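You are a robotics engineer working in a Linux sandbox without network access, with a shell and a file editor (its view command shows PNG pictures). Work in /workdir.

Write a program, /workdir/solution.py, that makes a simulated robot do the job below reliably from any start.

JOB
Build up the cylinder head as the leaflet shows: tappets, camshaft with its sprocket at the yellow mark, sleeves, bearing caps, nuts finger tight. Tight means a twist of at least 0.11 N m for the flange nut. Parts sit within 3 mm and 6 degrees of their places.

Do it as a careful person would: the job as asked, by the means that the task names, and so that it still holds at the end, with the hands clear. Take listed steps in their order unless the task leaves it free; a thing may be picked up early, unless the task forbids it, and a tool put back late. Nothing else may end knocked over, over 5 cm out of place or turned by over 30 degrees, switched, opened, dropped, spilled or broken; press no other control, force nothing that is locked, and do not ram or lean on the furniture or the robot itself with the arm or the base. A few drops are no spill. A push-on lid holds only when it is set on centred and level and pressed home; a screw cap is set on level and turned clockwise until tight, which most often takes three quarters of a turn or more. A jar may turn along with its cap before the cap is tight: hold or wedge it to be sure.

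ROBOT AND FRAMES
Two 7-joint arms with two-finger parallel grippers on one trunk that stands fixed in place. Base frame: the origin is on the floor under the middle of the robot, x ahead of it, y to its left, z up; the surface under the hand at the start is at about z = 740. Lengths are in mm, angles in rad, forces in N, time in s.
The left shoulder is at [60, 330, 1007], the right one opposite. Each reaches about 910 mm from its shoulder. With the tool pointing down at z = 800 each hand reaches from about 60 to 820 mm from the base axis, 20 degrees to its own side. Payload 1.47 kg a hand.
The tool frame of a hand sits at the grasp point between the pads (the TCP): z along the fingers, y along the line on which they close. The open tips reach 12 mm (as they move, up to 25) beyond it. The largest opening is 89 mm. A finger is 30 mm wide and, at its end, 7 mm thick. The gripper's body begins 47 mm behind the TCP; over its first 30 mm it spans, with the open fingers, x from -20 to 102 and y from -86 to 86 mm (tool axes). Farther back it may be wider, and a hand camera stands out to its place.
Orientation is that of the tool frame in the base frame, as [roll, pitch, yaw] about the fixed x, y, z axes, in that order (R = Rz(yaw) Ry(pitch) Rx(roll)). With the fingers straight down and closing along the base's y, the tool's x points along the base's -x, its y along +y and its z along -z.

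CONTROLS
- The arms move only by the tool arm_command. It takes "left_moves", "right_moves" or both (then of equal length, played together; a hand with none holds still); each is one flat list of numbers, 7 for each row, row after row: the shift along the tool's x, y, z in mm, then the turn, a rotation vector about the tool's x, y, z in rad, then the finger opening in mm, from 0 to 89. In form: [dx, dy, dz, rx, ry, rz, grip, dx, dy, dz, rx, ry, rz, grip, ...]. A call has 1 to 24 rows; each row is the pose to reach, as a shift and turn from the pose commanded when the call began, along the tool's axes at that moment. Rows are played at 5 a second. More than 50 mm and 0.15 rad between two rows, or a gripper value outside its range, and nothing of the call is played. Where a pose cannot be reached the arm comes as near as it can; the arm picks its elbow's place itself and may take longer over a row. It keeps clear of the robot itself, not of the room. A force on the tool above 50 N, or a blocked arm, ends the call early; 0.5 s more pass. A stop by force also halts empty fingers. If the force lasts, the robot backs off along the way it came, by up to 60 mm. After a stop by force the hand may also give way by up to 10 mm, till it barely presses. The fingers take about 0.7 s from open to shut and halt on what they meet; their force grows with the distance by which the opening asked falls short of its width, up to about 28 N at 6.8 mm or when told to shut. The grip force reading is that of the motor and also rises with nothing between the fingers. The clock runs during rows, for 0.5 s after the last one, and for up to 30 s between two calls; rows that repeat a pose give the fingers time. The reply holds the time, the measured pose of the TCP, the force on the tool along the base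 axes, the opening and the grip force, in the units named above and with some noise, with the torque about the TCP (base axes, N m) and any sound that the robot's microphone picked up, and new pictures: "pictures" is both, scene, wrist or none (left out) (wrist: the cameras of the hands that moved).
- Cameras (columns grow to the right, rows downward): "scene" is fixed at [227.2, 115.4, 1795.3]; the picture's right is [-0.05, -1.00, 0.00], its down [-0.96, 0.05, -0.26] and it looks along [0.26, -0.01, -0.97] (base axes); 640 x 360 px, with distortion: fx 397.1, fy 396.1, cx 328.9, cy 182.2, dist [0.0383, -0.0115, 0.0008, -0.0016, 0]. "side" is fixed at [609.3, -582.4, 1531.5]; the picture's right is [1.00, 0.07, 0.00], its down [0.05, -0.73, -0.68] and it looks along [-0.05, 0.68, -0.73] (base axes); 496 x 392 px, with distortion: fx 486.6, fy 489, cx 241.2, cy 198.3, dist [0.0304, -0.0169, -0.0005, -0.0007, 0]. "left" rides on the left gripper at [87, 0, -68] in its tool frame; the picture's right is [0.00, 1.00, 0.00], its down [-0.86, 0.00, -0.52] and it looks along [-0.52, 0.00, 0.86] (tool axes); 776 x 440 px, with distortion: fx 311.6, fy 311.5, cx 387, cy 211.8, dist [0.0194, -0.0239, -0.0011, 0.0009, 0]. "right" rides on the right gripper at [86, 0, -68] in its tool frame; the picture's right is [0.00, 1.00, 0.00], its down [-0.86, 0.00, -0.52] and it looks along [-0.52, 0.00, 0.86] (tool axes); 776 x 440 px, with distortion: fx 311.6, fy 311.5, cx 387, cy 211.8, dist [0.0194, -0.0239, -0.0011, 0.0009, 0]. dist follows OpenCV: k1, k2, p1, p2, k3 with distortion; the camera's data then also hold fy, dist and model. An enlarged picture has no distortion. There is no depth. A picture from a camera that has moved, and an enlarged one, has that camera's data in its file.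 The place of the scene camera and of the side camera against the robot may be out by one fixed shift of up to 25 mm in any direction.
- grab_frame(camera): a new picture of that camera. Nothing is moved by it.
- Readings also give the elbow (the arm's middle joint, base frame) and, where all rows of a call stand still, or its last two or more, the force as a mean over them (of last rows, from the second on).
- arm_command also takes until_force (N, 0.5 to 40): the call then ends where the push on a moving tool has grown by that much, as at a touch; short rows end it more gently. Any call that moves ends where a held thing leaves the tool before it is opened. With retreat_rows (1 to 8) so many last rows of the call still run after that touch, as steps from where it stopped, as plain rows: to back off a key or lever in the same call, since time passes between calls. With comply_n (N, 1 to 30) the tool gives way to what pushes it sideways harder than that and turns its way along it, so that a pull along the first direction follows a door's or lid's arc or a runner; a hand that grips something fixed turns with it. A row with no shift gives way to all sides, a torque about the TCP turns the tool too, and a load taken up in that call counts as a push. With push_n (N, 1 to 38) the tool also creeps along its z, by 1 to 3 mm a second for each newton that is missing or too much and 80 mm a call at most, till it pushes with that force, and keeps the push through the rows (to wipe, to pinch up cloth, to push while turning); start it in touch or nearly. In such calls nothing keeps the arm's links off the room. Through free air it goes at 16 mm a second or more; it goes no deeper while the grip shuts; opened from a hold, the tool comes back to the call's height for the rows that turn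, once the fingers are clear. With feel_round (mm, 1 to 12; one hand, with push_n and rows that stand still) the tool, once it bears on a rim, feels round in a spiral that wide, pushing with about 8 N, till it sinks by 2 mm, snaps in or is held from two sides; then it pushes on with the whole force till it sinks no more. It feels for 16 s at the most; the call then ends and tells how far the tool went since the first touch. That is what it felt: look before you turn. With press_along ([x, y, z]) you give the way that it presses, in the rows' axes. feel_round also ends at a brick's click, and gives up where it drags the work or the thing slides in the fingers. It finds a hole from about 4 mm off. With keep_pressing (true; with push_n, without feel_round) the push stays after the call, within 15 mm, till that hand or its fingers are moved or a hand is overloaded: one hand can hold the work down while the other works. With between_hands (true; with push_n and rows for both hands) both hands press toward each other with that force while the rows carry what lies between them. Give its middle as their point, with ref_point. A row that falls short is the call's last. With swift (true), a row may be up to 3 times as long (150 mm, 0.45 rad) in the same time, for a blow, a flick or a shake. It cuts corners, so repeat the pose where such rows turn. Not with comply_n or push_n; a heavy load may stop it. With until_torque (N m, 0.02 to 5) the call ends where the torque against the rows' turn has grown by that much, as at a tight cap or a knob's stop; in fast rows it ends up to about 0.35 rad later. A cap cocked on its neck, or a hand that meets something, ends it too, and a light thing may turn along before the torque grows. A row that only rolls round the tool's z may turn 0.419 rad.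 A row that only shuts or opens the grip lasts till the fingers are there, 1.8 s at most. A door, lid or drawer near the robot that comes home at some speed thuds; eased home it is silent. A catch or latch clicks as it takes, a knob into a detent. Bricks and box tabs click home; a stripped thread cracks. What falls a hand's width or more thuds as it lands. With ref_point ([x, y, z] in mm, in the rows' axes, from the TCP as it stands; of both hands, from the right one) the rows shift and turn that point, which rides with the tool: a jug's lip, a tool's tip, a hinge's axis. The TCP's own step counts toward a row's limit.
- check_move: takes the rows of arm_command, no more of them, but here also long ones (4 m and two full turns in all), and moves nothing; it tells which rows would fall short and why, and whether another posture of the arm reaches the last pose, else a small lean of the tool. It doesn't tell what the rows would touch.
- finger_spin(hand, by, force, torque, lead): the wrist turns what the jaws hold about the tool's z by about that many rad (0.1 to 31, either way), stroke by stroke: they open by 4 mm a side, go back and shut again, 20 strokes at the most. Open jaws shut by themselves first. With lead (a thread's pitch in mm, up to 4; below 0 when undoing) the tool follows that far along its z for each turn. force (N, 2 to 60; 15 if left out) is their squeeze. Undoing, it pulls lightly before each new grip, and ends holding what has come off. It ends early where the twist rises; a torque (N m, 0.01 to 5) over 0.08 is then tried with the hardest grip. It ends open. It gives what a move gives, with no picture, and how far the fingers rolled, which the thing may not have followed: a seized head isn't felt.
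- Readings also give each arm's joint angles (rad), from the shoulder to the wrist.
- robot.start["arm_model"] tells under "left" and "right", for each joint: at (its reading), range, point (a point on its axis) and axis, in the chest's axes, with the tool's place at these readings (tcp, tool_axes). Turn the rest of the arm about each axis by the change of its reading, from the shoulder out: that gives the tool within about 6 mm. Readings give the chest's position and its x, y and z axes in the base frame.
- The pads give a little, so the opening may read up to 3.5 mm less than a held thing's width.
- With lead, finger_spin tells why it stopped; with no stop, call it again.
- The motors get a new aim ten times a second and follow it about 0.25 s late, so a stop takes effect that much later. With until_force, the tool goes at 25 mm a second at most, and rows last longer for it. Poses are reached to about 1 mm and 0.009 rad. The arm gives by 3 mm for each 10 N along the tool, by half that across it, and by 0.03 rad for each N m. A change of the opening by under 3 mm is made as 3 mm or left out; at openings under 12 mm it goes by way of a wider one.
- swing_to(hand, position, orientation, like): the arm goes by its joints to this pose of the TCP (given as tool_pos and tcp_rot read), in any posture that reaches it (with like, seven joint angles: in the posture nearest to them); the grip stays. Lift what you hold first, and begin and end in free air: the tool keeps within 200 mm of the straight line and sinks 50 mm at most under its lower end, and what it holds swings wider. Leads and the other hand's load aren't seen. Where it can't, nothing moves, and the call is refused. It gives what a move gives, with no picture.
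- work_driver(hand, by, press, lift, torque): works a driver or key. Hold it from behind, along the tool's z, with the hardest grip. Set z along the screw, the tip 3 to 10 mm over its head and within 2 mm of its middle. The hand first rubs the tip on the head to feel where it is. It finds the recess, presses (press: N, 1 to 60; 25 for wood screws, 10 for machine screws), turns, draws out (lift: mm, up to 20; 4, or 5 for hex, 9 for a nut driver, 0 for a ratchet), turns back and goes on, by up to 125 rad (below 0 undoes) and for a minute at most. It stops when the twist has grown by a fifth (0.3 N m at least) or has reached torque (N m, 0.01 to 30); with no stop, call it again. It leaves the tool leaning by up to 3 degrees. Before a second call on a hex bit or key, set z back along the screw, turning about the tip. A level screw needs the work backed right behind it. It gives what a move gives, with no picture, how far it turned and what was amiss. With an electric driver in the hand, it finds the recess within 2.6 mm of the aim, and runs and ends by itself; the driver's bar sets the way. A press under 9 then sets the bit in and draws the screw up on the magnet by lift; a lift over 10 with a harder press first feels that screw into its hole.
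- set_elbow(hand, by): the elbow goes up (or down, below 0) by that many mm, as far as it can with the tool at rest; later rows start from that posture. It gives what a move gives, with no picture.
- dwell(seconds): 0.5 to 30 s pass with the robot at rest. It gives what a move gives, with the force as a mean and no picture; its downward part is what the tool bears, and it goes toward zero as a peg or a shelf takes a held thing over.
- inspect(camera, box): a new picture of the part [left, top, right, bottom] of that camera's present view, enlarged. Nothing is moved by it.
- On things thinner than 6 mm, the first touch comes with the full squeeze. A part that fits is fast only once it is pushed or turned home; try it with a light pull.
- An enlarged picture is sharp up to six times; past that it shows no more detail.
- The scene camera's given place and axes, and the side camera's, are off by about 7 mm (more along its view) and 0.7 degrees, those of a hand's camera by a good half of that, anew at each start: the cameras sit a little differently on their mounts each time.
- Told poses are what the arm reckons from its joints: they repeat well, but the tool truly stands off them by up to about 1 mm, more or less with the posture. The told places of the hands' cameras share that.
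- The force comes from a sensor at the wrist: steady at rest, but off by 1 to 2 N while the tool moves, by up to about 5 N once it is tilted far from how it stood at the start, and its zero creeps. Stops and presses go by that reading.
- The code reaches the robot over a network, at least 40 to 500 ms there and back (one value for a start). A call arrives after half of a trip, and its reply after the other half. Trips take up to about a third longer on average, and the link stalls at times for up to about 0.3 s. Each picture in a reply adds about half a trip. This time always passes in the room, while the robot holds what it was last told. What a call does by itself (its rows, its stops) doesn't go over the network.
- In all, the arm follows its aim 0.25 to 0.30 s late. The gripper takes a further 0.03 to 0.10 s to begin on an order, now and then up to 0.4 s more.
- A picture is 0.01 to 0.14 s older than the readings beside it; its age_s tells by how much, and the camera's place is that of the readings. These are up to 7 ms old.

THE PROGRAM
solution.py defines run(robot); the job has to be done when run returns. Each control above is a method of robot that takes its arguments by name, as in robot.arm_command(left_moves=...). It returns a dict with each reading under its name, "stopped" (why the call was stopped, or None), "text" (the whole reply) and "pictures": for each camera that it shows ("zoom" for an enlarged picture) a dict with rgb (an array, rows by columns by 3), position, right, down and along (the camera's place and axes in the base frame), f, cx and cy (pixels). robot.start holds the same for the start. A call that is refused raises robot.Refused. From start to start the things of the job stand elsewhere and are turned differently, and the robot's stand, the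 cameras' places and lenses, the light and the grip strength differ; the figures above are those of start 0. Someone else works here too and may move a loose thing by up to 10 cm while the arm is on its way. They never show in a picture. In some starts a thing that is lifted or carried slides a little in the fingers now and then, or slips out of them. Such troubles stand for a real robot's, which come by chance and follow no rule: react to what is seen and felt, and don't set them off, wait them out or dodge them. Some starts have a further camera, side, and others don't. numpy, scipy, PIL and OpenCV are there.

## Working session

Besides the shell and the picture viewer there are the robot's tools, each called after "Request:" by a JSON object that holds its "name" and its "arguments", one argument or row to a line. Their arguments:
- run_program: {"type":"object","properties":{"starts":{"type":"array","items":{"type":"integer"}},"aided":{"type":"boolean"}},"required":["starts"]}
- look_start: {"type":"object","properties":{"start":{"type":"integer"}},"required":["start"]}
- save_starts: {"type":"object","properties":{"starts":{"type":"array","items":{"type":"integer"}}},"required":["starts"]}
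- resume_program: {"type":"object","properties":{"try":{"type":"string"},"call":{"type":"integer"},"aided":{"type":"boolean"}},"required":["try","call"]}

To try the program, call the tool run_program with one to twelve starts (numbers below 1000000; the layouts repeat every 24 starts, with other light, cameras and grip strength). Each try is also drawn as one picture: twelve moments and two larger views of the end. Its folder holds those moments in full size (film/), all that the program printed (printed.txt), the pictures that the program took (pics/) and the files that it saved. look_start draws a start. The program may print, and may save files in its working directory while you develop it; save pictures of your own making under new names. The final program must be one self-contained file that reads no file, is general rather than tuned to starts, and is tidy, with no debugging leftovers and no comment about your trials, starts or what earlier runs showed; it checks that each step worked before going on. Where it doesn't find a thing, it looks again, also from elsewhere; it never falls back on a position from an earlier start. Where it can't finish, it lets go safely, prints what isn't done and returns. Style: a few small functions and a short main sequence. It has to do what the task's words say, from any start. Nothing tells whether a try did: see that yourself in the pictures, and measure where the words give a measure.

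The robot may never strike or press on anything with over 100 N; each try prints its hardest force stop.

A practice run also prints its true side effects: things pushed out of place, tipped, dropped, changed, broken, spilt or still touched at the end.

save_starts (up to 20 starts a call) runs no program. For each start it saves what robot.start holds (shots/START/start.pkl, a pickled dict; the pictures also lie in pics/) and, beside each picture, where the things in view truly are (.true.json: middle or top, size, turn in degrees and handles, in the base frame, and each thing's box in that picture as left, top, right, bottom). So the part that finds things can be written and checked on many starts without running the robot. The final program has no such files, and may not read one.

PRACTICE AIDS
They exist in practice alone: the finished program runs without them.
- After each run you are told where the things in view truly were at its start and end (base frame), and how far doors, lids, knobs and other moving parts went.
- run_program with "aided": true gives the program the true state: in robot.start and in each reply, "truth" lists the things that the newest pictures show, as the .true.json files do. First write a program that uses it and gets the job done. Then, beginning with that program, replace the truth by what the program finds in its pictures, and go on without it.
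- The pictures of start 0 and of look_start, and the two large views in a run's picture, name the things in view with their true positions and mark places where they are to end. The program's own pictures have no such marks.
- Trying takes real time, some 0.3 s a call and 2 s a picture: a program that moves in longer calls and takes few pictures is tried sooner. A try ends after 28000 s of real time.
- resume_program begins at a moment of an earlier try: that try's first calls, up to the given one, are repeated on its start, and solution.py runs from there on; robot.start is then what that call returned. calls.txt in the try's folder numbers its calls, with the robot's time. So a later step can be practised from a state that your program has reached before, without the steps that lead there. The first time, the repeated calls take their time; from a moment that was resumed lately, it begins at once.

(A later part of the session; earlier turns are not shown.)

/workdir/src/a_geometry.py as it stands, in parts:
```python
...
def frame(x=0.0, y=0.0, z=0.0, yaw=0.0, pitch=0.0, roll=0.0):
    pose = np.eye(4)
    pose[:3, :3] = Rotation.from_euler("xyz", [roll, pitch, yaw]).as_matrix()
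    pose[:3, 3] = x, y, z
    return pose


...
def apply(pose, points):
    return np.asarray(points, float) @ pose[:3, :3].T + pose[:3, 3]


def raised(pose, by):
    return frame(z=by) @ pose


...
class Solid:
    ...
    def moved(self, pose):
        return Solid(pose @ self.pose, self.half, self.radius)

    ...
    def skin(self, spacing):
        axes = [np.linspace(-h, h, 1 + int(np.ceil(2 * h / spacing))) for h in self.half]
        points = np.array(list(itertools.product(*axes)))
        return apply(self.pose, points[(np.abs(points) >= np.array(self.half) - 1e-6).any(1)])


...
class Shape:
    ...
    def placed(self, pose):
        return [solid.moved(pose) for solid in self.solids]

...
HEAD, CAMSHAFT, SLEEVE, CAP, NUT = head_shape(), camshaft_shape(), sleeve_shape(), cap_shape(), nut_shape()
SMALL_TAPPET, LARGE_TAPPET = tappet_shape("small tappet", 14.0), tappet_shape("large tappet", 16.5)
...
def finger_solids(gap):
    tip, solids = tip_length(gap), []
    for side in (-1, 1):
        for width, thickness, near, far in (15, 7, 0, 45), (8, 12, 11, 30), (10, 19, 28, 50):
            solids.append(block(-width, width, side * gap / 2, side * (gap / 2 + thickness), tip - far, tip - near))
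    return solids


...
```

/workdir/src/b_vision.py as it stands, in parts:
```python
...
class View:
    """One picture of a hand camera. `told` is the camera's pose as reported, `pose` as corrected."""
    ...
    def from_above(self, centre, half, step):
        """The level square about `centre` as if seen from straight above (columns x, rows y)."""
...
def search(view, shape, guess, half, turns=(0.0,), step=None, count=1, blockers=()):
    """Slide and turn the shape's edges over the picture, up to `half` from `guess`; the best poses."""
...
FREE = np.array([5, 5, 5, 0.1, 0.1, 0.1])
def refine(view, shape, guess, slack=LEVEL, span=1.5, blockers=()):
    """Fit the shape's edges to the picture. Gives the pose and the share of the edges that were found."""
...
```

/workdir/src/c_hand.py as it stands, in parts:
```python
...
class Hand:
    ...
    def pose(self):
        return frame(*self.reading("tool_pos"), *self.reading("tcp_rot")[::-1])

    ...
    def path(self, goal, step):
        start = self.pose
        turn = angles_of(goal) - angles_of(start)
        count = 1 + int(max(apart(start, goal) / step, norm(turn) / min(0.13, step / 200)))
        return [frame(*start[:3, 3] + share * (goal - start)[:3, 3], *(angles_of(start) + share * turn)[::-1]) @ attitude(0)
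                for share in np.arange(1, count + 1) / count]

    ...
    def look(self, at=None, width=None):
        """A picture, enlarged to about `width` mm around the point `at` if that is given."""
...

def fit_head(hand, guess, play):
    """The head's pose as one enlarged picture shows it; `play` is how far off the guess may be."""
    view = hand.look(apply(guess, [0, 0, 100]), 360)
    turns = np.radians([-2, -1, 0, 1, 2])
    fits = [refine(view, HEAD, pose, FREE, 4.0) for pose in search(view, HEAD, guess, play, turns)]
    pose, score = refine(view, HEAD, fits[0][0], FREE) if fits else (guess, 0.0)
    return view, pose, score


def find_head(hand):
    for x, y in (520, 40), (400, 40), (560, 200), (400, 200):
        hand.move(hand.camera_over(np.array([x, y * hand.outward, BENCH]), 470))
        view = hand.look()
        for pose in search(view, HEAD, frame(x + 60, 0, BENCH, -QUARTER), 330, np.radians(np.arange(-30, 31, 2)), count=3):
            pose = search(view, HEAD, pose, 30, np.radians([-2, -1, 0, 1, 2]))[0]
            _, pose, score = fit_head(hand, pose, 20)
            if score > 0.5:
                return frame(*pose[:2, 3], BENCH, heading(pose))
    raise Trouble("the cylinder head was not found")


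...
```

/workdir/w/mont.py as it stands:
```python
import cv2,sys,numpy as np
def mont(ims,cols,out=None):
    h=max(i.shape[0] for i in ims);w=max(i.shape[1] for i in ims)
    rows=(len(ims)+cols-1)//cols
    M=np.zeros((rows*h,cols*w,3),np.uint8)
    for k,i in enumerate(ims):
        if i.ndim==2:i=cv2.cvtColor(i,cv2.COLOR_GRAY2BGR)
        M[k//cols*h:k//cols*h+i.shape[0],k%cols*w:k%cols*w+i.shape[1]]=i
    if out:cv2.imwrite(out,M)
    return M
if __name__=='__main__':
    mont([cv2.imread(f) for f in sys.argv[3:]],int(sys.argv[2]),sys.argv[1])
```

```bash
cd /workdir && python3 - <<'E'
import pickle,sys,cv2,numpy as np
sys.path.insert(0,'w');from mont import mont
ims=[]
for r in['008_start0','008_start2','007_start22','007_start20']:
    O=pickle.load(open(f'runs/{r}/out.pkl','rb'))
    for s in('left','right'):ims.append(O[s]['pics'][0]['rgb'][:,:,::-1].copy())
mont(ims,2,'w/a.png')
E
cat runs/008_start0/calls.txt | cut -c1-150 | head -50
```

```text
1 4.3 s swing_to
2 7.6 s swing_to
3 10.2 s arm_command
4 10.3 s grab_frame
5 11.6 s inspect
6 13.8 s arm_command
7 13.9 s inspect
8 16.8 s arm_command
9 16.9 s inspect
10 19.8 s arm_command
11 19.9 s inspect
12 22.6 s arm_command
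13 22.6 s inspect
14 26.3 s arm_command
15 26.4 s grab_frame
16 26.5 s inspect
17 26.7 s inspect
18 26.8 s inspect
19 26.9 s inspect
20 29.4 s arm_command
21 32.3 s arm_command
22 32.4 s inspect
23 35.4 s arm_command
24 35.5 s inspect
25 38.3 s arm_command
26 38.5 s inspect
27 41.2 s arm_command
28 41.3 s inspect
29 44.5 s arm_command
30 44.5 s grab_frame
31 44.7 s inspect
32 44.9 s inspect
33 45.0 s inspect
34 45.1 s inspect
35 47.4 s arm_command
```

View /workdir/w/a.png

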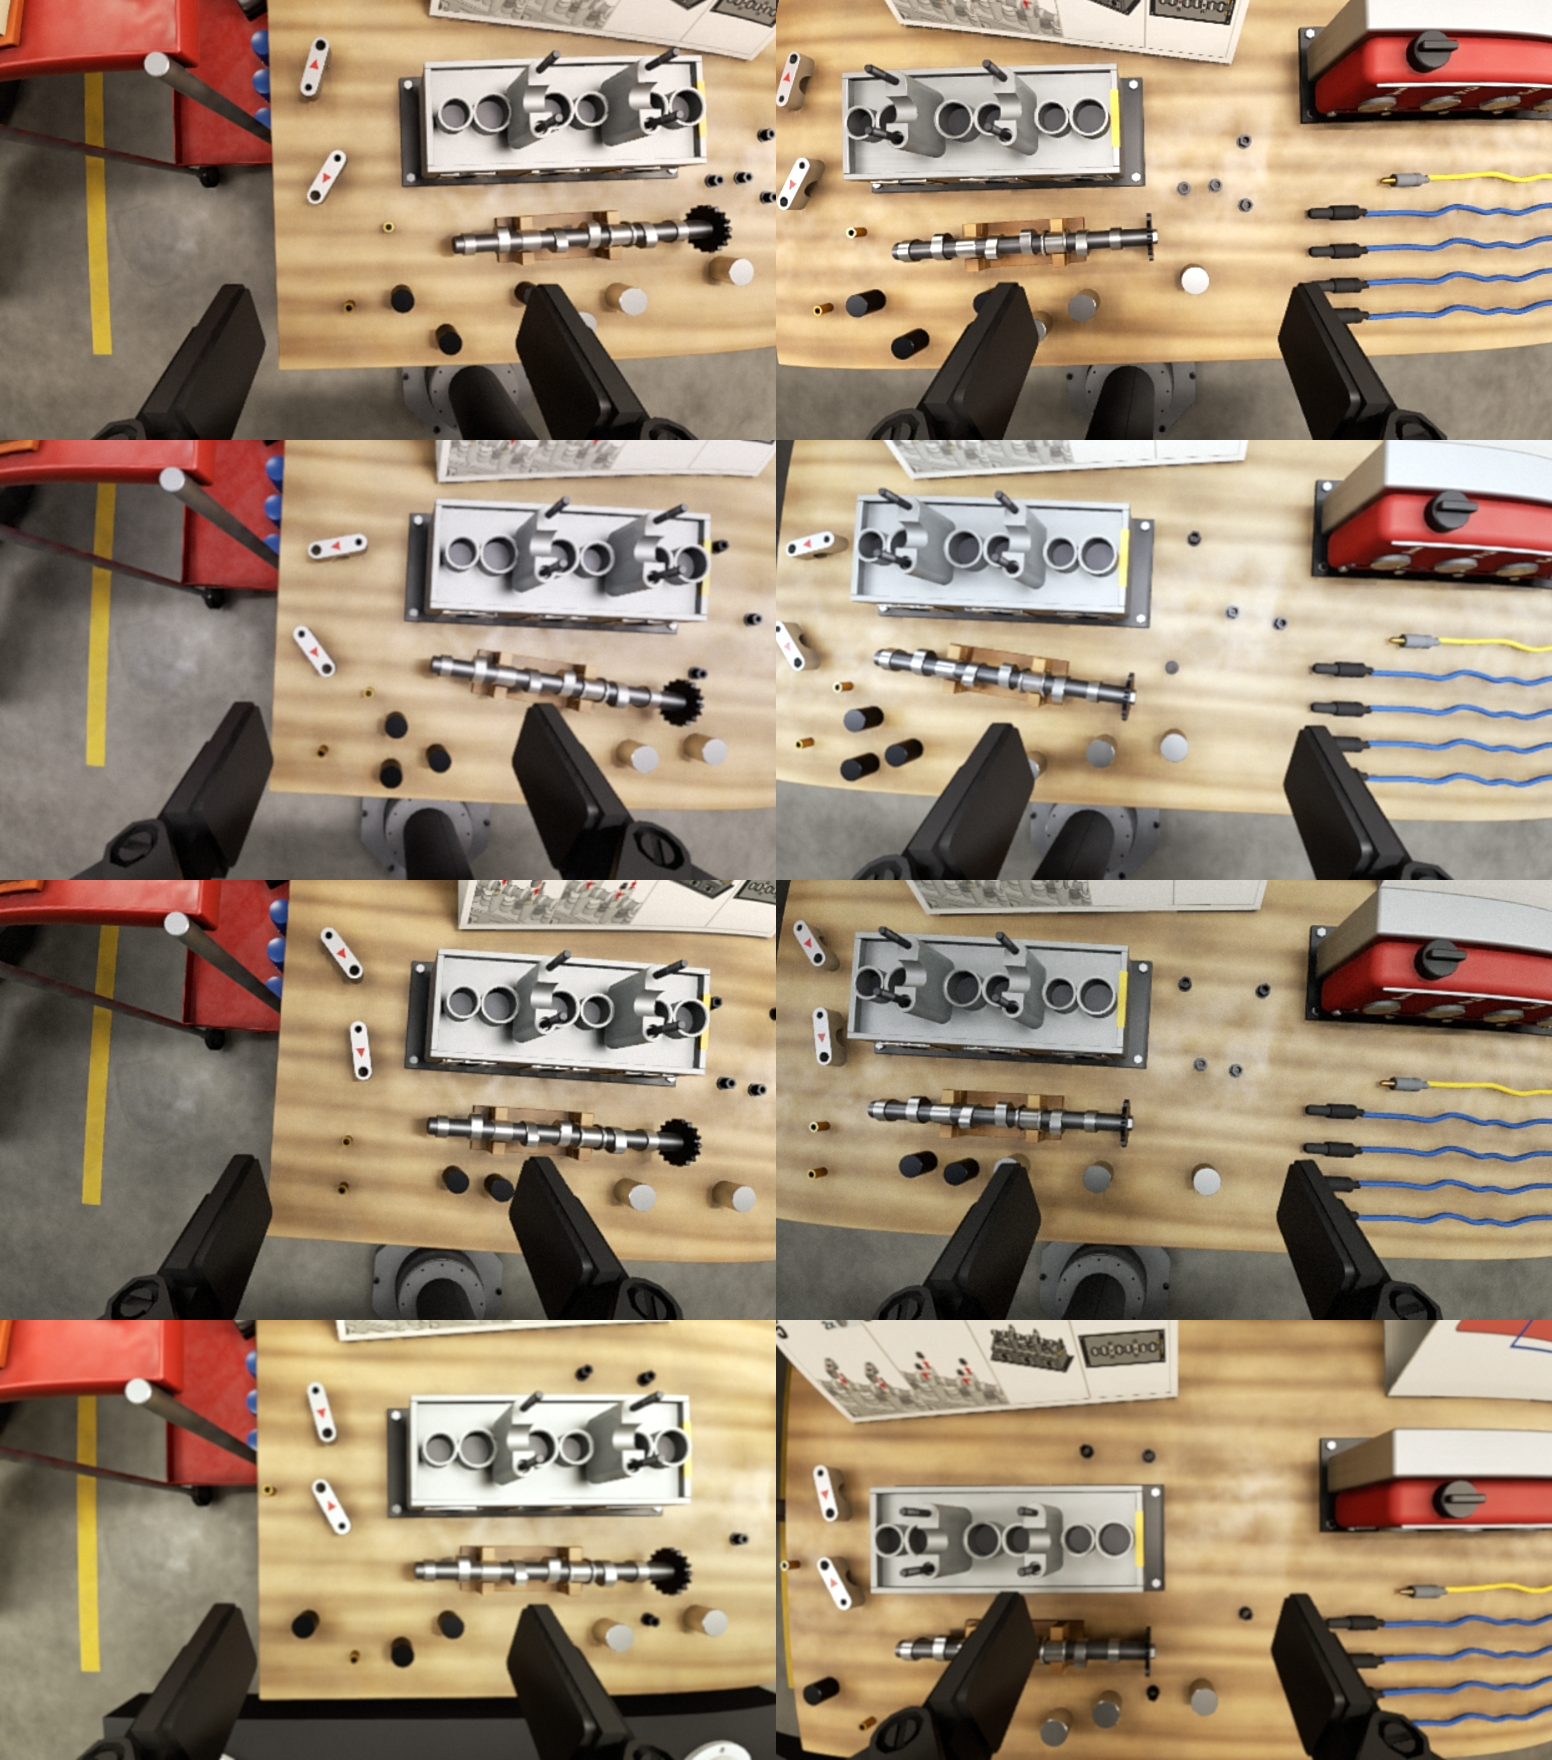

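```bash
cd /workdir && cat > w/layouts.py <<'E'
import json,glob,numpy as np
HC={0:(676,90),1:(682,-4),2:(689,-60),3:(619,-18),4:(705,2),5:(696,-36),6:(686,-31),7:(642,-86),8:(675,-99),9:(704,80),10:(669,-3),11:(680,29),12:(734,-41),13:(741,3),14:(551,-88),15:(719,82),16:(692,-75),17:(591,-99),18:(671,-70),19:(652,-123),20:(484,-69),21:(743,18),22:(766,-20),23:(668,-94)}
def things(s):
    out={}
    for f in sorted(glob.glob(f'shots/{s}/pics/*.true.json')):
        for t in json.load(open(f))['things']:
            out[(t['name'],tuple(t.get('centre',t.get('top',()))))]=t
    return list(out.values())
if __name__=='__main__':
    for s in range(24):
        T=things(s);row={}
        for t in T:
            c=t.get('centre')
            if c is None:continue
            row.setdefault(t['name'],[]).append((int(c[0]-HC[s][0]),int(c[1]-HC[s][1]))+((int(t['yaw']),) if t['name'] in('camshaft','bearing cap') else ()))
        print(s,HC[s],' '.join(k[0]+k.split()[-1][:2]+':'+''.join(str(x).replace(' ','') for x in v) for k,v in sorted(row.items()) if k in('small tappet','large tappet','camshaft','bearing cap','dowel sleeve','flange nut')))
    print(set(t['name'] for s in range(24) for t in things(s)))
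E
python3 w/layouts.py
```

```text
0 (676, 90) bca:(-61,261,-121)(71,274,74) cca:(-132,-39,-87) dsl:(-219,235)(-121,187) fnu:(-61,-263)(-65,-223)(-6,-299)(-86,-301) lta:(-237,-40)(-209,-100)(-176,-235) sta:(-208,170)(-257,114)(-204,15)
1 (682, -4) bca:(-68,308,85)(-46,240,73) cca:(-136,-3,-89) dsl:(-127,264)(-167,225) fnu:(-58,-193)(63,-242)(-46,-311)(94,-193) lta:(-205,-50)(-172,-225)(-231,-235) sta:(-224,172)(-207,96)(-207,20)
2 (689, -60) bca:(-98,286,-54)(29,258,-169) cca:(-135,-4,-99) dsl:(-224,278)(-150,220) fnu:(-125,-195)(37,-223)(-69,-330)(-55,-271) lta:(-246,-22)(-225,-111)(-218,-198) sta:(-248,192)(-188,186)(-229,134)
3 (619, -18) bca:(127,239,162)(-26,240,-87) cca:(-131,-25,-97) dsl:(-176,290)(-142,256) fnu:(-47,-206)(86,-206)(-7,-286)(-143,-289) lta:(-236,-38)(-224,-102)(-249,-190) sta:(-201,217)(-199,160)(-232,46)
4 (705, 2) bca:(47,254,-13)(-45,266,156) cca:(-129,-11,-84) dsl:(-214,278)(-179,225) fnu:(-91,-210)(119,-247)(-159,-302)(54,-316) lta:(-240,-27)(-166,-206)(-241,-156) sta:(-247,159)(-282,79)(-223,91)
5 (696, -36) bca:(8,259,-128)(43,196,-82) cca:(-125,-23,-91) dsl:(-132,270)(-234,136) fnu:(-54,-240)(22,-206)(-112,-216)(-26,-287) lta:(-227,-35)(-244,-126)(-225,-216) sta:(-79,250)(-218,197)(-218,36)
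6 (686, -31) bca:(-88,267,-142)(-11,265,-163) cca:(-147,39,-87) dsl:(-233,214)(-188,280) fnu:(-163,-208)(-70,-208)(-132,-291)(6,-207) lta:(-261,-43)(-227,-103)(-181,-155) sta:(-243,141)(-253,87)(-225,21)
7 (642, -86) bca:(17,296,-49)(63,194,-91) cca:(-146,-77,-92) dsl:(-62,296)(-246,101) fnu:(-58,-285)(-21,-219)(-59,-399)(-5,-301) lta:(-252,-46)(-234,-120)(-145,-302) sta:(-139,119)(-169,224)(-247,47)
8 (675, -99) bca:(22,270,76)(23,212,-63) cca:(-127,27,-87) dsl:(-134,292)(-119,236) fnu:(-99,-179)(27,-238)(-144,-167)(-31,-388) lta:(-218,-64)(-276,-92)(-211,-168) sta:(-201,169)(-248,86)(-200,4)
9 (704, 80) bca:(-118,254,155)(-1,234,14) cca:(-104,-108,-84) dsl:(-187,281)(-164,146) fnu:(-32,-215)(113,-185)(-16,-298)(99,-297) lta:(-198,-47)(-224,-107)(-172,-166) sta:(-197,99)(-254,59)(-251,-17)
10 (669, -3) bca:(-89,276,80)(96,232,-129) cca:(-152,-39,-90) dsl:(-175,303)(-242,181) fnu:(-84,-241)(30,-259)(-52,-318)(111,-303) lta:(-250,-11)(-274,-71)(-179,-265) sta:(-230,259)(-119,198)(-228,138)
11 (680, 29) bca:(96,266,-80)(36,218,78) cca:(-118,4,-94) dsl:(-196,314)(-85,241) fnu:(-204,-81)(-14,-233)(-99,-278)(-61,-230) lta:(-185,72)(-195,-173)(-188,-265) sta:(-190,232)(-218,148)(-206,17)
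12 (734, -41) bca:(-125,270,-84)(84,245,-149) cca:(-119,28,-98) dsl:(-60,284)(-29,265) fnu:(-204,-163)(29,-206)(-129,-184)(-66,-322) lta:(-231,-1)(-232,-75)(-155,-253) sta:(-184,185)(-98,218)(-216,126)
13 (741, 3) bca:(-12,270,-102)(27,217,-103) cca:(-129,-11,-93) dsl:(-106,285)(-166,244) fnu:(-74,-227)(-2,-214)(-202,-258)(1,-266) lta:(-255,-48)(-126,-236)(-243,-183) sta:(-142,178)(-256,166)(-198,31)
14 (551, -88) bca:(115,258,-31)(-70,231,-82) cca:(-131,7,-96) dsl:(-131,253)(-40,275) fnu:(-56,-210)(78,-187)(-98,-227)(-64,-275) lta:(-218,18)(-251,-76)(-217,-145) sta:(-181,238)(-186,111)(-255,92)
15 (719, 82) bca:(-71,255,-86)(17,235,38) cca:(-128,-17,-94) dsl:(-180,167)(-133,202) fnu:(-111,-231)(-55,-194)(-9,-320)(101,-187) lta:(-227,-42)(-177,-230)(-215,-170) sta:(-222,175)(-227,121)(-224,-118)
16 (692, -75) bca:(-68,322,50)(22,239,-54) cca:(-137,-4,-94) dsl:(-128,251)(-66,265) fnu:(-47,-206)(2,-208)(-89,-192)(-126,-325) lta:(-210,-76)(-243,-15)(-218,-212) sta:(-191,227)(-193,143)(-260,47)
17 (591, -99) bca:(63,235,106)(-35,228,9) cca:(-159,25,-82) dsl:(-101,296)(-75,261) fnu:(-26,-206)(108,-81)(19,-316)(112,-196) lta:(-242,-44)(-251,-116)(-90,-256) sta:(-246,158)(-265,81)(-244,11)
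18 (671, -70) bca:(-77,267,-159)(16,244,-97) cca:(-115,-25,-91) dsl:(-180,281)(-76,202) fnu:(-60,-296)(-26,-243)(-64,-254)(-117,-214) lta:(-212,-64)(-192,-183)(-202,-280) sta:(-225,183)(-222,89)(-221,35)
19 (652, -123) bca:(28,272,-43)(-26,209,-104) cca:(-135,-13,-95) dsl:(-213,277)(-95,160) fnu:(-159,-215)(24,-208)(-72,-240)(-17,-224) lta:(-238,-24)(-240,-108)(-241,-261) sta:(-149,177)(-237,119)(-222,65)
20 (484, -69) bca:(-57,239,119)(56,251,-74) cca:(-131,-9,-90) dsl:(-36,317)(-241,213) fnu:(-197,-157)(112,-71)(-95,-275)(106,-151) lta:(-233,-38)(-211,-101)(-195,-219) sta:(-197,271)(-231,155)(-198,96)
21 (743, 18) bca:(77,276,-15)(-11,218,-74) cca:(-128,-6,-92) dsl:(-98,203)(-193,191) fnu:(-41,-234)(21,-259)(-194,-273)(25,-297) lta:(-235,-58)(-142,-259)(-245,-143) sta:(-238,221)(-242,165)(-240,11)
22 (766, -20) bca:(82,254,-53)(-35,231,-83) cca:(-135,0,-94) dsl:(-207,254)(-147,249) fnu:(28,-216)(-74,-235)(18,-315)(-82,-280) lta:(-200,0)(-211,-106)(-216,-237) sta:(-193,115)(-203,61)(-258,-8)
23 (668, -94) bca:(-37,264,-82)(-58,217,-82) cca:(-136,-15,-90) dsl:(-93,169)(-136,183) fnu:(-91,-199)(-12,-216)(-137,-248)(-66,-305) lta:(-233,-45)(-238,-98)(-222,-254) sta:(-193,181)(-226,257)(-210,101)
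{'flange nut', 'large tappet', 'bearing cap', 'small tappet', 'plug boot', 'camshaft rest', 'camshaft', 'dowel sleeve'}
```

```bash
cd /workdir && python3 - <<'E'
import pickle,sys,cv2,numpy as np
sys.path.insert(0,'w');from mont import mont
ims=[]
for r,s in[(3,'left'),(3,'right'),(4,'right'),(9,'right'),(10,'left'),(10,'right'),(7,'right'),(8,'right')]:
    O=pickle.load(open(f'runs/008_start{r}/out.pkl','rb'))
    ims.append(O[s]['pics'][0]['rgb'][:,:,::-1].copy())
mont(ims,2,'w/a.png')
E
```

```text
(no output)
```

View /workdir/w/a.png

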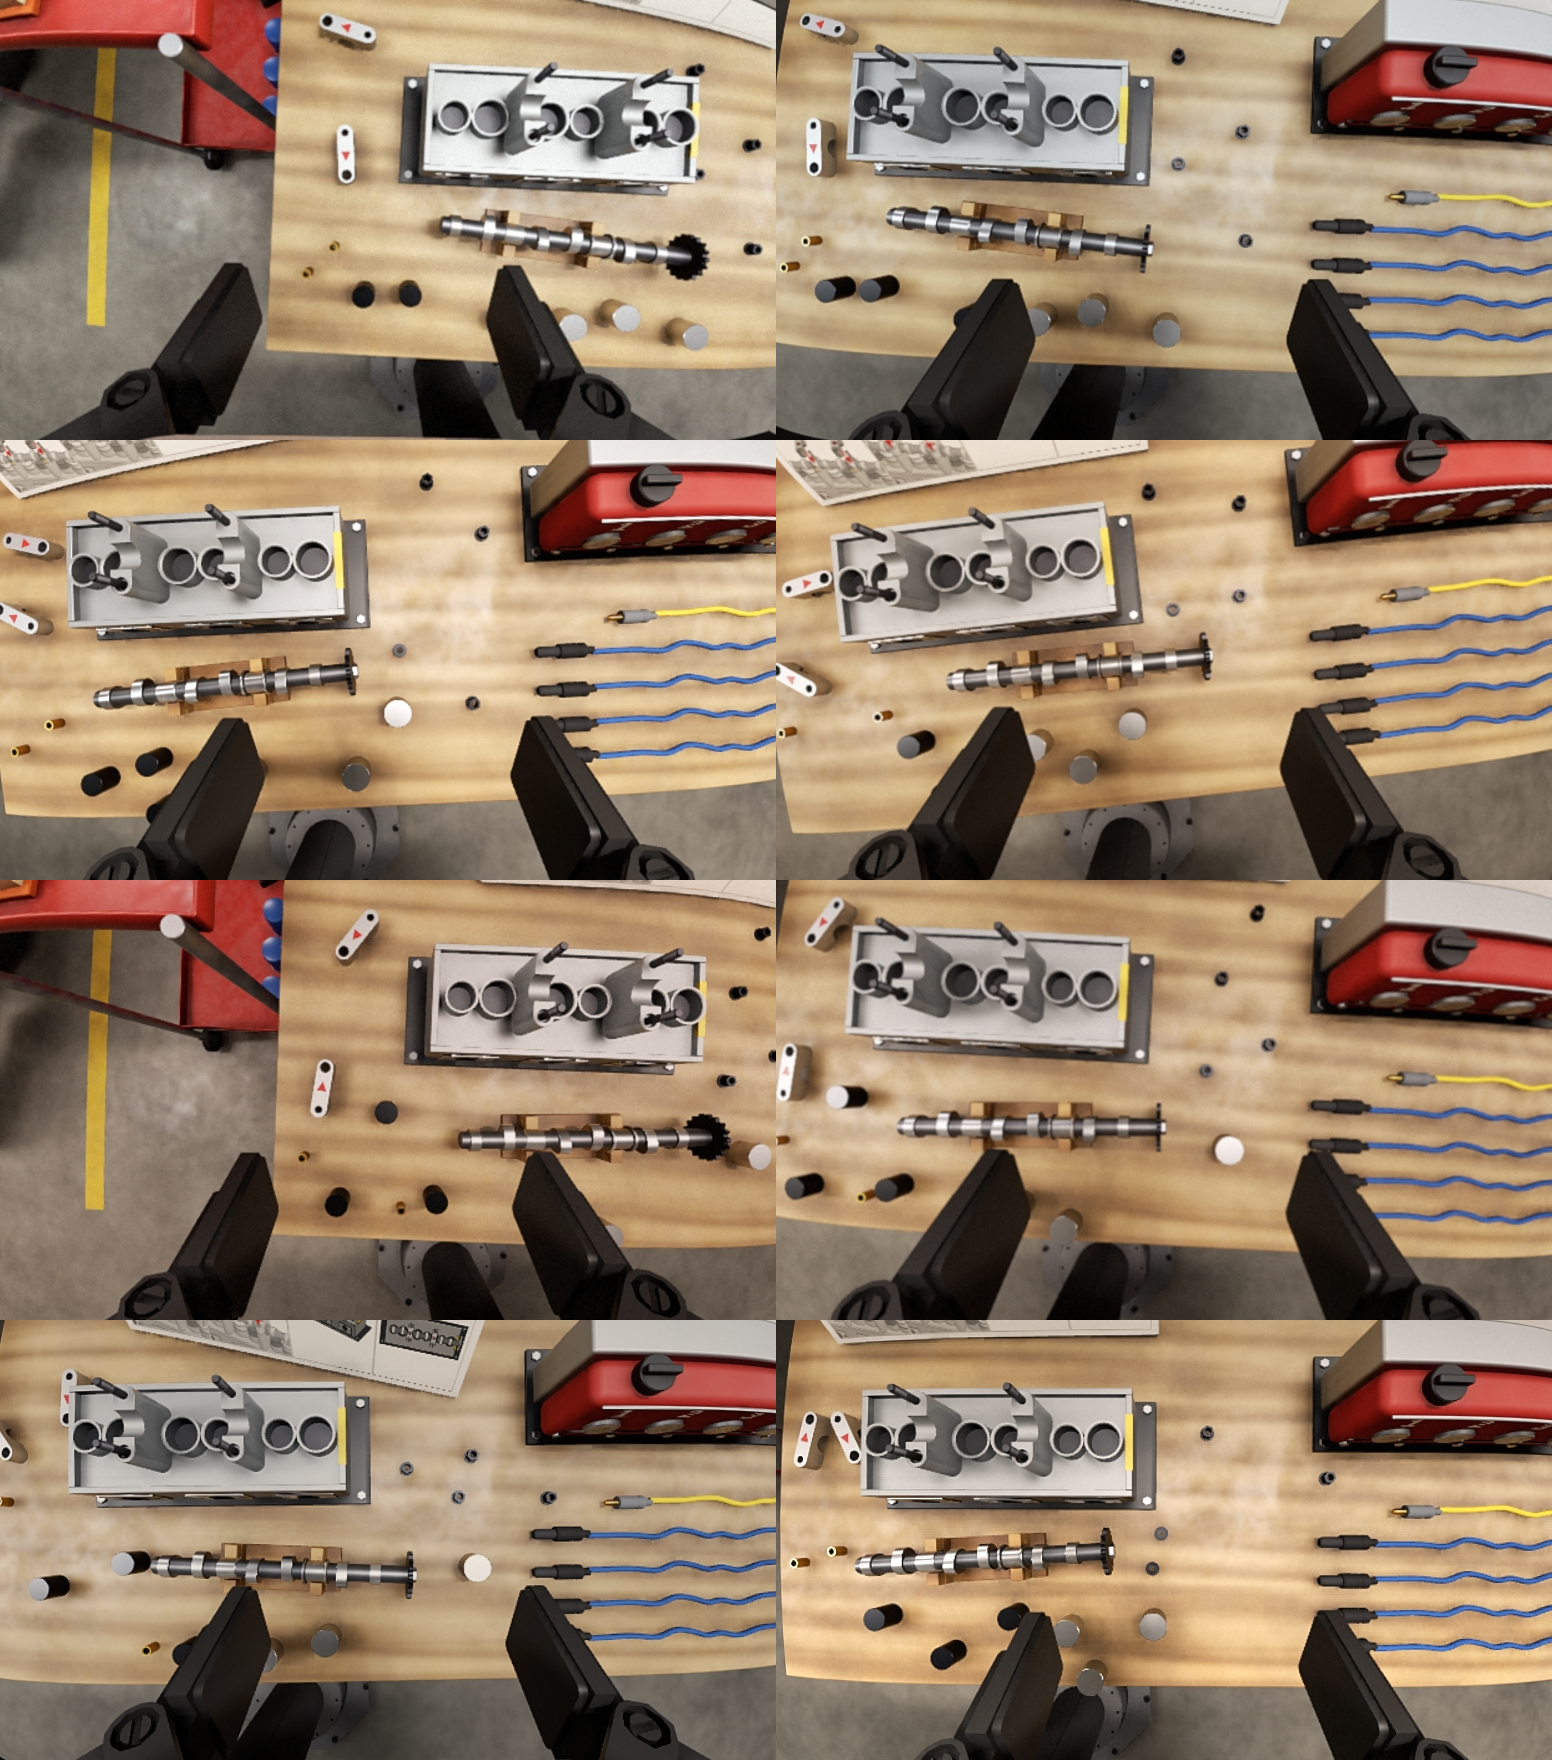

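```bash
cd /workdir
python3 - <<'E'
import re
s=open('src/c_hand.py').read()
old=s[s.index('def fit_head'):s.index('def find_head')]
new='''def fit_head(hand, guess, play):
    """The head's pose as one enlarged picture shows it; `play` is how far off the guess may be."""
    view = hand.look(apply(guess, [0, 0, 100]), 360)
    starts = [pose for by in (-8, 0, 8) for pose in search(view, HEAD, raised(guess, by), play, np.radians([-2, -1, 0, 1, 2]))]
    fits = [refine(view, HEAD, refine(view, HEAD, pose, FREE, 3.0)[0], FREE) for pose in starts]
    return view, *max(fits + [(guess, 0.0)], key=lambda fit: fit[1])


'''
open('src/c_hand.py','w').write(s.replace(old,new))
E
cat > w/t3.py <<'E'
exec(open('w/t1.py').read().split("if __name__")[0])
import layouts,glob
from scipy.ndimage import label,find_objects
def shadow(view,solids,centre,ticks,margin):
    """Where the solids hide the level plane through centre."""
    step=ticks[1]-ticks[0];mask=np.zeros((len(ticks),)*2,np.uint8)
    for s in solids:
        p=s.skin(1000);p=view.eye+(p-view.eye)*(centre[2]-view.eye[2])/np.minimum(p[:,2:]-view.eye[2],-5)
        cv2.fillConvexPoly(mask,cv2.convexHull(np.round(((p-centre)[:,:2]-ticks[0])/step).astype(np.int32)),1)
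    return cv2.dilate(mask,np.ones((1+2*int(margin/step),)*2,np.uint8))>0
def spots(view,centre,half,known):
    rgb,valid,ticks=view.from_above(centre,half,1.5)
    valid&=~shadow(view,view.fingers+known,centre,ticks,4)
    wood=np.median(rgb[valid&(rgb[...,0]>1.25*rgb[...,2])],0)
    woody=valid&(abs(np.log((rgb[...,0]+5)/(rgb[...,2]+5))-np.log(wood[0]/wood[2]))<0.55*np.log(wood[0]/wood[2]))&(rgb[...,0]>0.5*wood[0])
    w=cv2.GaussianBlur(woody.astype(np.float32),(0,0),10)
    ground=cv2.GaussianBlur(rgb*woody[...,None],(0,0),10)/(w[...,None]+1e-6)
    ratio=np.log((rgb+10)/(ground+10))
    odd=valid&((abs(ratio).max(2)>0.5)|(abs(ratio[...,0]-ratio[...,2])>0.55*np.log(wood[0]/wood[2])))
    return rgb,valid,odd,ticks,woody
if __name__=='__main__':
  ims=[]
  for r in sys.argv[1:]:
    O=pickle.load(open(glob.glob(f'runs/00[78]_start{r}/out.pkl')[0],'rb'))
    for side in('left','right'):
        o=O[side];v=View(o['pics'][0],o['corr'],[s.moved(o['pose']) for s in finger_solids(89)])
        c=np.r_[v.eye[:2],750];c[0]+=20
        rgb,valid,odd,ticks,woody=spots(v,c,300,HEAD.placed(o['head']))
        im=rgb[...,::-1].astype(np.uint8).copy();im[~valid]//=3;im[odd]=(255,0,255)
        ims.append(np.ascontiguousarray(im.transpose(1,0,2)[::-1,::-1]))
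  mont(ims,4,'w/a.png')
E
python3 w/t3.py 0 2 3 4 5 7 10 20
```

```text
(no output)
```

View /workdir/w/a.png

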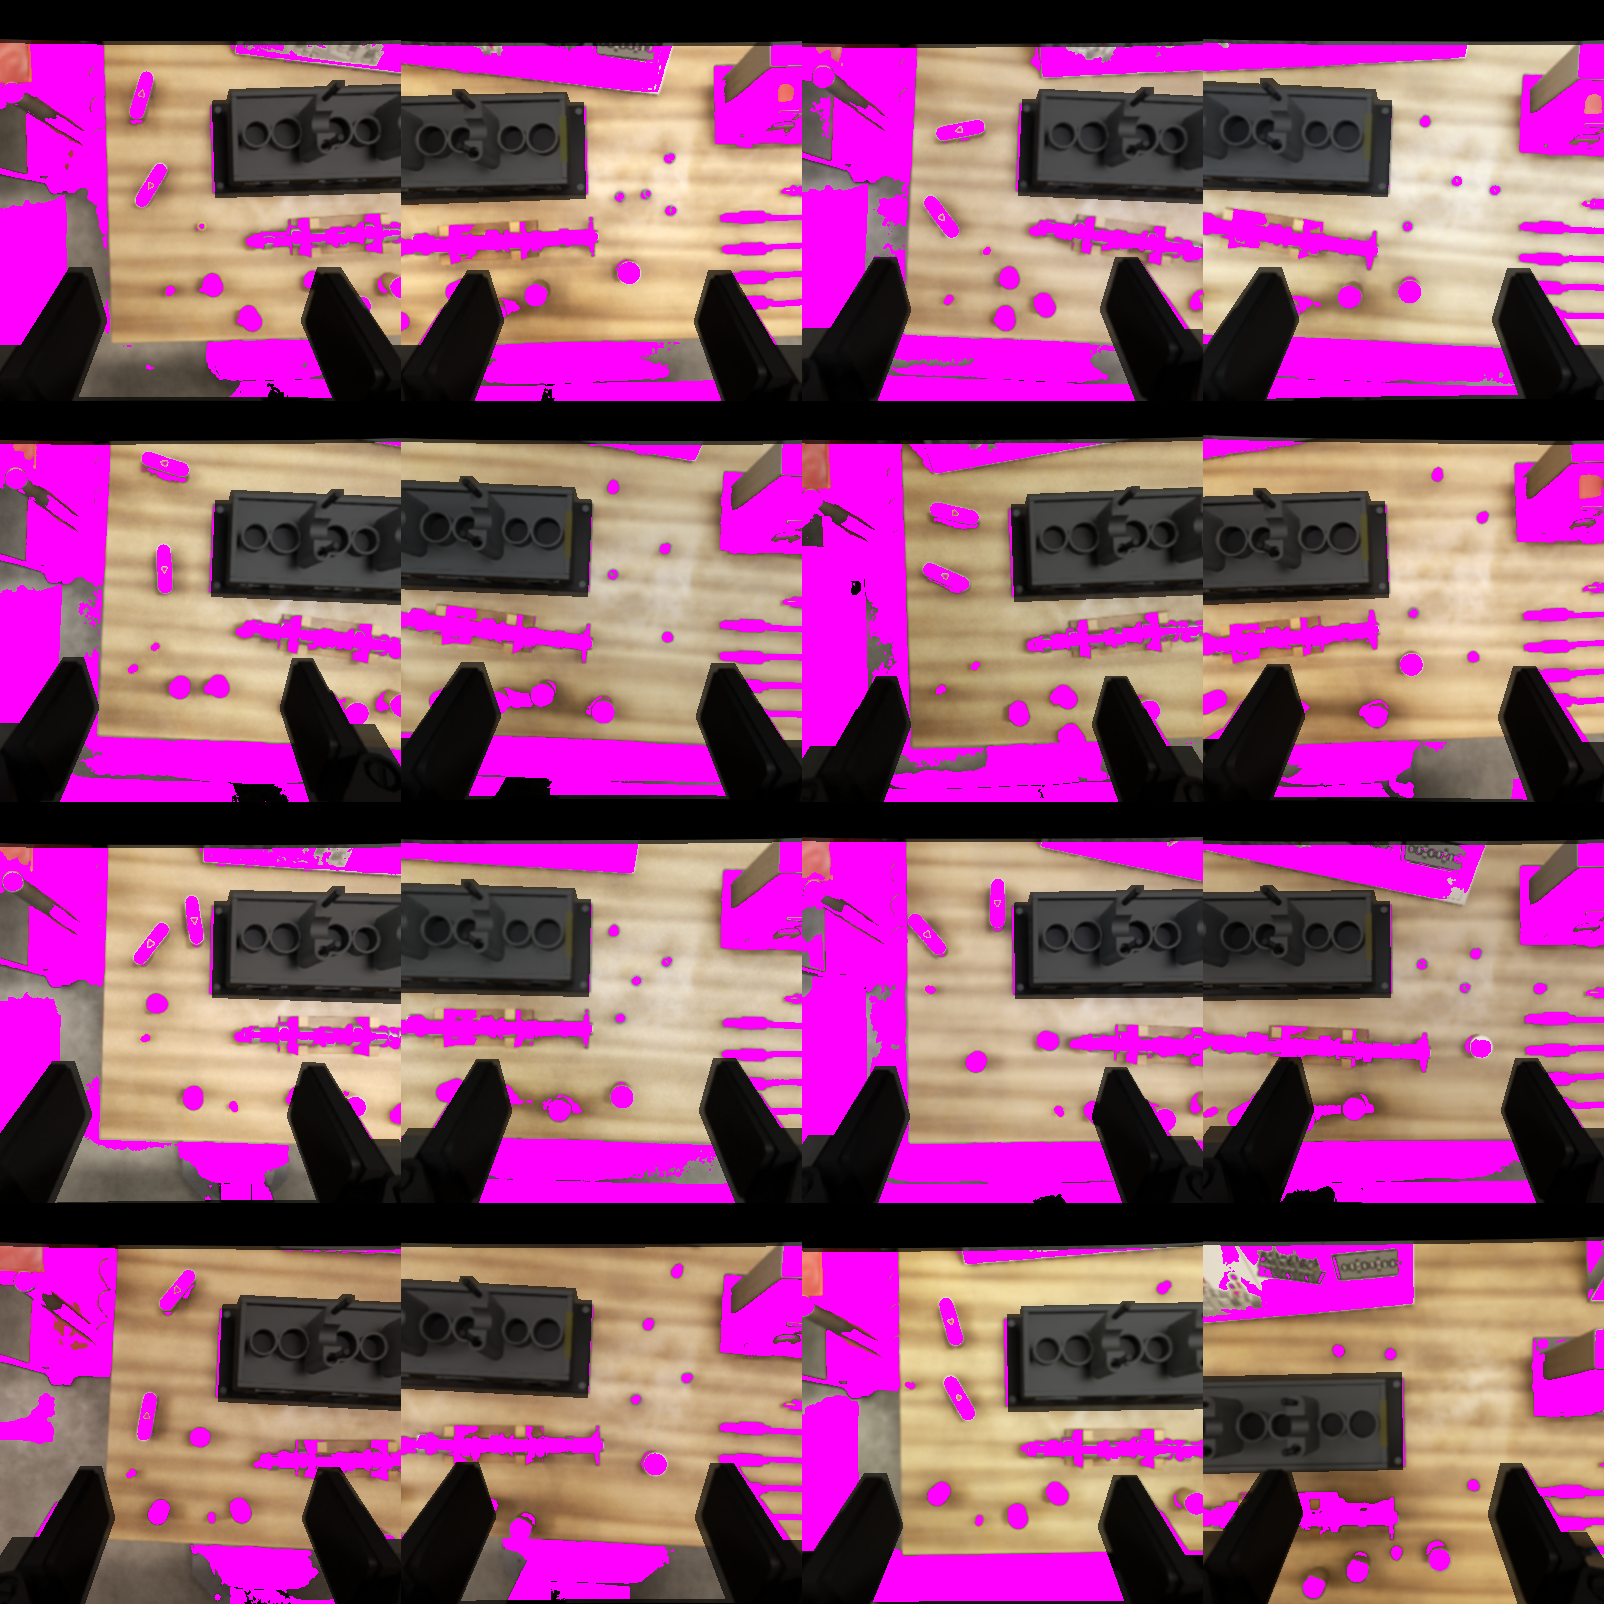

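```bash
cd /workdir && cat > w/t4.py <<'E'
exec(open('w/t1.py').read().split("if __name__")[0])
import layouts,glob
NAME={'small tappet':SMALL_TAPPET,'large tappet':LARGE_TAPPET,'dowel sleeve':SLEEVE,'bearing cap':CAP,'flange nut':NUT}
TURNS={'nut':np.radians([0,15,30,45]),'bearing cap':np.radians(np.arange(0,180,6))}
res=[]
for r in sys.argv[1:]:
    O=pickle.load(open(glob.glob(f'runs/00[78]_start{r}/out.pkl')[0],'rb'));T=[t for t in layouts.things(int(r)) if t['name'] in NAME]
    t0=time.time()
    for side in('left','right'):
        o=O[side]
        for pic in o['pics'][1:]:
            v=View(pic,o['corr'],[s.moved(o['pose']) for s in finger_solids(89)])
            ray=v.pose[:3,:3]@np.r_[(v.size/2-v.centre)/v.focal,1];c=v.eye+ray*(740-v.eye[2])/ray[2]
            for nm,sh in NAME.items():
                for p in search(v,sh,frame(*c),230,TURNS.get(sh.name,[0]),step=0.6 if sh is not CAP else 1.0,count=4):
                    q,s=refine(v,sh,p)
                    if sh is CAP:q,s=max([(q,s),refine(v,sh,q@frame(yaw=np.pi))],key=lambda f:f[1])
                    d=[(norm(np.array(t['centre'][:2])-q[:2,3]),t['name']) for t in T];d,n=min(d)
                    res.append((nm,'true' if d<4 and n==nm else n if d<30 else 'none',s,d,r,q[:2,3]-o['head'][:2,3]))
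    print(r,time.time()-t0)
for nm in NAME:
    for kind in sorted(set(x[1] for x in res if x[0]==nm)):
        s=np.sort([x[2] for x in res if x[0]==nm and x[1]==kind]);print(nm,'|',kind,len(s),s[:12] if kind=='true' else s[::-1][:12])
print([(x[0],x[4],x[5].round(),round(x[2],2)) for x in res if x[1]=='none' and x[2]>.55])
E
python3 w/t4.py 0 2 3 4 7 10 20 22
```

```text
0 14.72573733329773
2 14.688804388046265
3 14.794345140457153
4 14.512036323547363
7 14.113408088684082
10 14.523673057556152
20 14.723820447921753
22 14.622771501541138
small tappet | bearing cap 10 [0.5  0.45 0.42 0.37 0.36 0.35 0.34 0.34 0.33 0.3 ]
small tappet | flange nut 4 [0.42 0.24 0.22 0.2 ]
small tappet | large tappet 16 [0.4  0.38 0.36 0.34 0.33 0.32 0.31 0.3  0.3  0.3  0.29 0.29]
small tappet | none 158 [0.71 0.65 0.63 0.62 0.57 0.56 0.56 0.56 0.55 0.54 0.54 0.53]
small tappet | small tappet 25 [0.43 0.41 0.41 0.37 0.37 0.36 0.35 0.32 0.32 0.31 0.31 0.31]
small tappet | true 43 [0.45 0.6  0.7  0.71 0.72 0.72 0.72 0.72 0.74 0.75 0.76 0.76]
large tappet | bearing cap 10 [0.41 0.4  0.38 0.36 0.35 0.35 0.29 0.28 0.28 0.2 ]
large tappet | flange nut 2 [0.28 0.24]
large tappet | large tappet 1 [0.18]
large tappet | none 165 [0.74 0.7  0.69 0.69 0.69 0.69 0.69 0.68 0.68 0.68 0.67 0.66]
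large tappet | small tappet 46 [0.54 0.53 0.5  0.5  0.49 0.46 0.46 0.46 0.45 0.44 0.44 0.42]
large tappet | true 32 [0.48 0.54 0.55 0.57 0.61 0.61 0.62 0.64 0.64 0.65 0.66 0.69]
dowel sleeve | bearing cap 19 [0.47 0.41 0.41 0.4  0.4  0.39 0.39 0.39 0.38 0.37 0.37 0.36]
dowel sleeve | dowel sleeve 3 [0.37 0.36 0.27]
dowel sleeve | flange nut 55 [0.65 0.65 0.65 0.64 0.64 0.63 0.62 0.62 0.61 0.61 0.61 0.6 ]
dowel sleeve | large tappet 1 [0.15]
dowel sleeve | none 125 [0.72 0.68 0.68 0.68 0.66 0.66 0.66 0.66 0.65 0.64 0.64 0.63]
dowel sleeve | small tappet 29 [0.23 0.22 0.2  0.2  0.19 0.19 0.18 0.18 0.18 0.16 0.15 0.13]
dowel sleeve | true 24 [0.67 0.68 0.71 0.82 0.87 0.87 0.93 0.94 0.94 0.95 0.96 0.96]
bearing cap | bearing cap 16 [0.74 0.45 0.4  0.38 0.36 0.35 0.35 0.31 0.31 0.3  0.3  0.29]
bearing cap | dowel sleeve 13 [0.35 0.34 0.3  0.27 0.26 0.26 0.26 0.25 0.23 0.22 0.22 0.16]
bearing cap | flange nut 5 [0.4  0.28 0.27 0.23 0.18]
bearing cap | none 200 [0.54 0.54 0.49 0.47 0.46 0.46 0.45 0.45 0.45 0.44 0.44 0.44]
bearing cap | true 22 [0.69 0.78 0.79 0.82 0.84 0.87 0.88 0.89 0.89 0.92 0.93 0.94]
flange nut | bearing cap 34 [0.53 0.49 0.47 0.47 0.39 0.39 0.39 0.37 0.37 0.36 0.36 0.36]
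flange nut | dowel sleeve 24 [0.59 0.56 0.55 0.55 0.52 0.51 0.51 0.51 0.49 0.49 0.48 0.48]
flange nut | flange nut 10 [0.42 0.39 0.38 0.37 0.34 0.3  0.28 0.28 0.2  0.17]
flange nut | none 119 [0.56 0.53 0.49 0.49 0.48 0.47 0.47 0.46 0.46 0.45 0.45 0.45]
flange nut | small tappet 12 [0.2  0.19 0.14 0.14 0.12 0.1  0.1  0.1  0.09 0.09 0.09 0.09]
flange nut | true 57 [0.28 0.31 0.37 0.4  0.45 0.46 0.53 0.63 0.68 0.74 0.74 0.76]
[('small tappet', '0', array([ 70., 459.]), 0.65), ('large tappet', '0', array([ 10., 108.]), 0.63), ('large tappet', '0', array([ 15., -50.]), 0.63), ('dowel sleeve', '0', array([ 86., -16.]), 0.66), ('dowel sleeve', '0', array([  9., -19.]), 0.64), ('dowel sleeve', '0', array([  91., -165.]), 0.63), ('small tappet', '0', array([ 12., -71.]), 0.56), ('large tappet', '0', array([ 16., -66.]), 0.69), ('large tappet', '0', array([ 10., 162.]), 0.57), ('dowel sleeve', '0', array([84., 17.]), 0.6), ('dowel sleeve', '0', array([ -62., -475.]), 0.58), ('large tappet', '2', array([ 19., 108.]), 0.6), ('large tappet', '2', array([ 12., -50.]), 0.63), ('dowel sleeve', '2', array([ 86., -21.]), 0.62), ('dowel sleeve', '2', array([  79., -168.]), 0.58), ('small tappet', '2', array([  5., -69.]), 0.57), ('large tappet', '2', array([ 19., 164.]), 0.59), ('large tappet', '2', array([  9., -65.]), 0.69), ('dowel sleeve', '2', array([84., 16.]), 0.68), ('dowel sleeve', '2', array([ 90., 164.]), 0.59), ('flange nut', '2', array([-53., 162.]), 0.56), ('large tappet', '3', array([ 19., 109.]), 0.61), ('large tappet', '3', array([ 12., -48.]), 0.64), ('dowel sleeve', '3', array([ 84., -15.]), 0.68), ('dowel sleeve', '3', array([  78., -161.]), 0.58), ('large tappet', '3', array([ 12., -66.]), 0.69), ('large tappet', '3', array([ 21., 163.]), 0.64), ('dowel sleeve', '3',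 array([88., 14.]), 0.59), ('large tappet', '4', array([ 16., -47.]), 0.7), ('dowel sleeve', '4', array([ 82., -10.]), 0.55), ('dowel sleeve', '4', array([  88., -156.]), 0.56), ('small tappet', '4', array([ 12., -69.]), 0.56), ('large tappet', '4', array([ 16., -65.]), 0.69), ('large tappet', '4', array([  8., 164.]), 0.67), ('dowel sleeve', '4', array([85., 20.]), 0.63), ('large tappet', '7', array([ 12., 110.]), 0.64), ('large tappet', '7', array([ 15., -48.]), 0.68), ('dowel sleeve', '7', array([ 84., -13.]), 0.66), ('dowel sleeve', '7', array([  8., -14.]), 0.72), ('dowel sleeve', '7', array([-60., 162.]), 0.56), ('large tappet', '7', array([ 16., -66.]), 0.74), ('large tappet', '7', array([ 14., 164.]), 0.62), ('dowel sleeve', '7', array([87., 16.]), 0.64), ('dowel sleeve', '7', array([ 85., 162.]), 0.58), ('dowel sleeve', '7', array([ -55., -162.]), 0.59), ('large tappet', '10', array([ 18., 108.]), 0.65), ('large tappet', '10', array([ 11., -50.]), 0.69), ('dowel sleeve', '10', array([ 82., -21.]), 0.66), ('dowel sleeve', '10', array([  75., -168.]), 0.59), ('large tappet', '10', array([ 23., 164.]), 0.62), ('large tappet', '10', array([ 12., -66.]), 0.68), ('dowel sleeve', '10', array([89., 14.]), 0.61), ('small tappet', '20', array([ 75., 462.]), 0.71), ('large tappet', '20', array([ 14., -48.]), 0.64), ('dowel sleeve', '20', array([  54., -569.]), 0.62), ('small tappet', '20', array([ -2., -72.]), 0.62), ('large tappet', '20', array([ -2., -69.]), 0.61), ('large tappet', '20', array([ -6., 160.]), 0.61), ('dowel sleeve', '20', array([-45.,   5.]), 0.66), ('dowel sleeve', '20', array([  54., -569.]), 0.59), ('small tappet', '22', array([116., 450.]), 0.63), ('large tappet', '22', array([ 21., 107.]), 0.66), ('large tappet', '22', array([ 10., -50.]), 0.65), ('dowel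 sleeve', '22', array([ 82., -23.]), 0.68), ('dowel sleeve', '22', array([  71., -170.]), 0.62), ('small tappet', '22', array([  5., -71.]), 0.56), ('large tappet', '22', array([  9., -67.]), 0.68), ('large tappet', '22', array([ 25., 161.]), 0.61), ('dowel sleeve', '22', array([84., 10.]), 0.65)]
```

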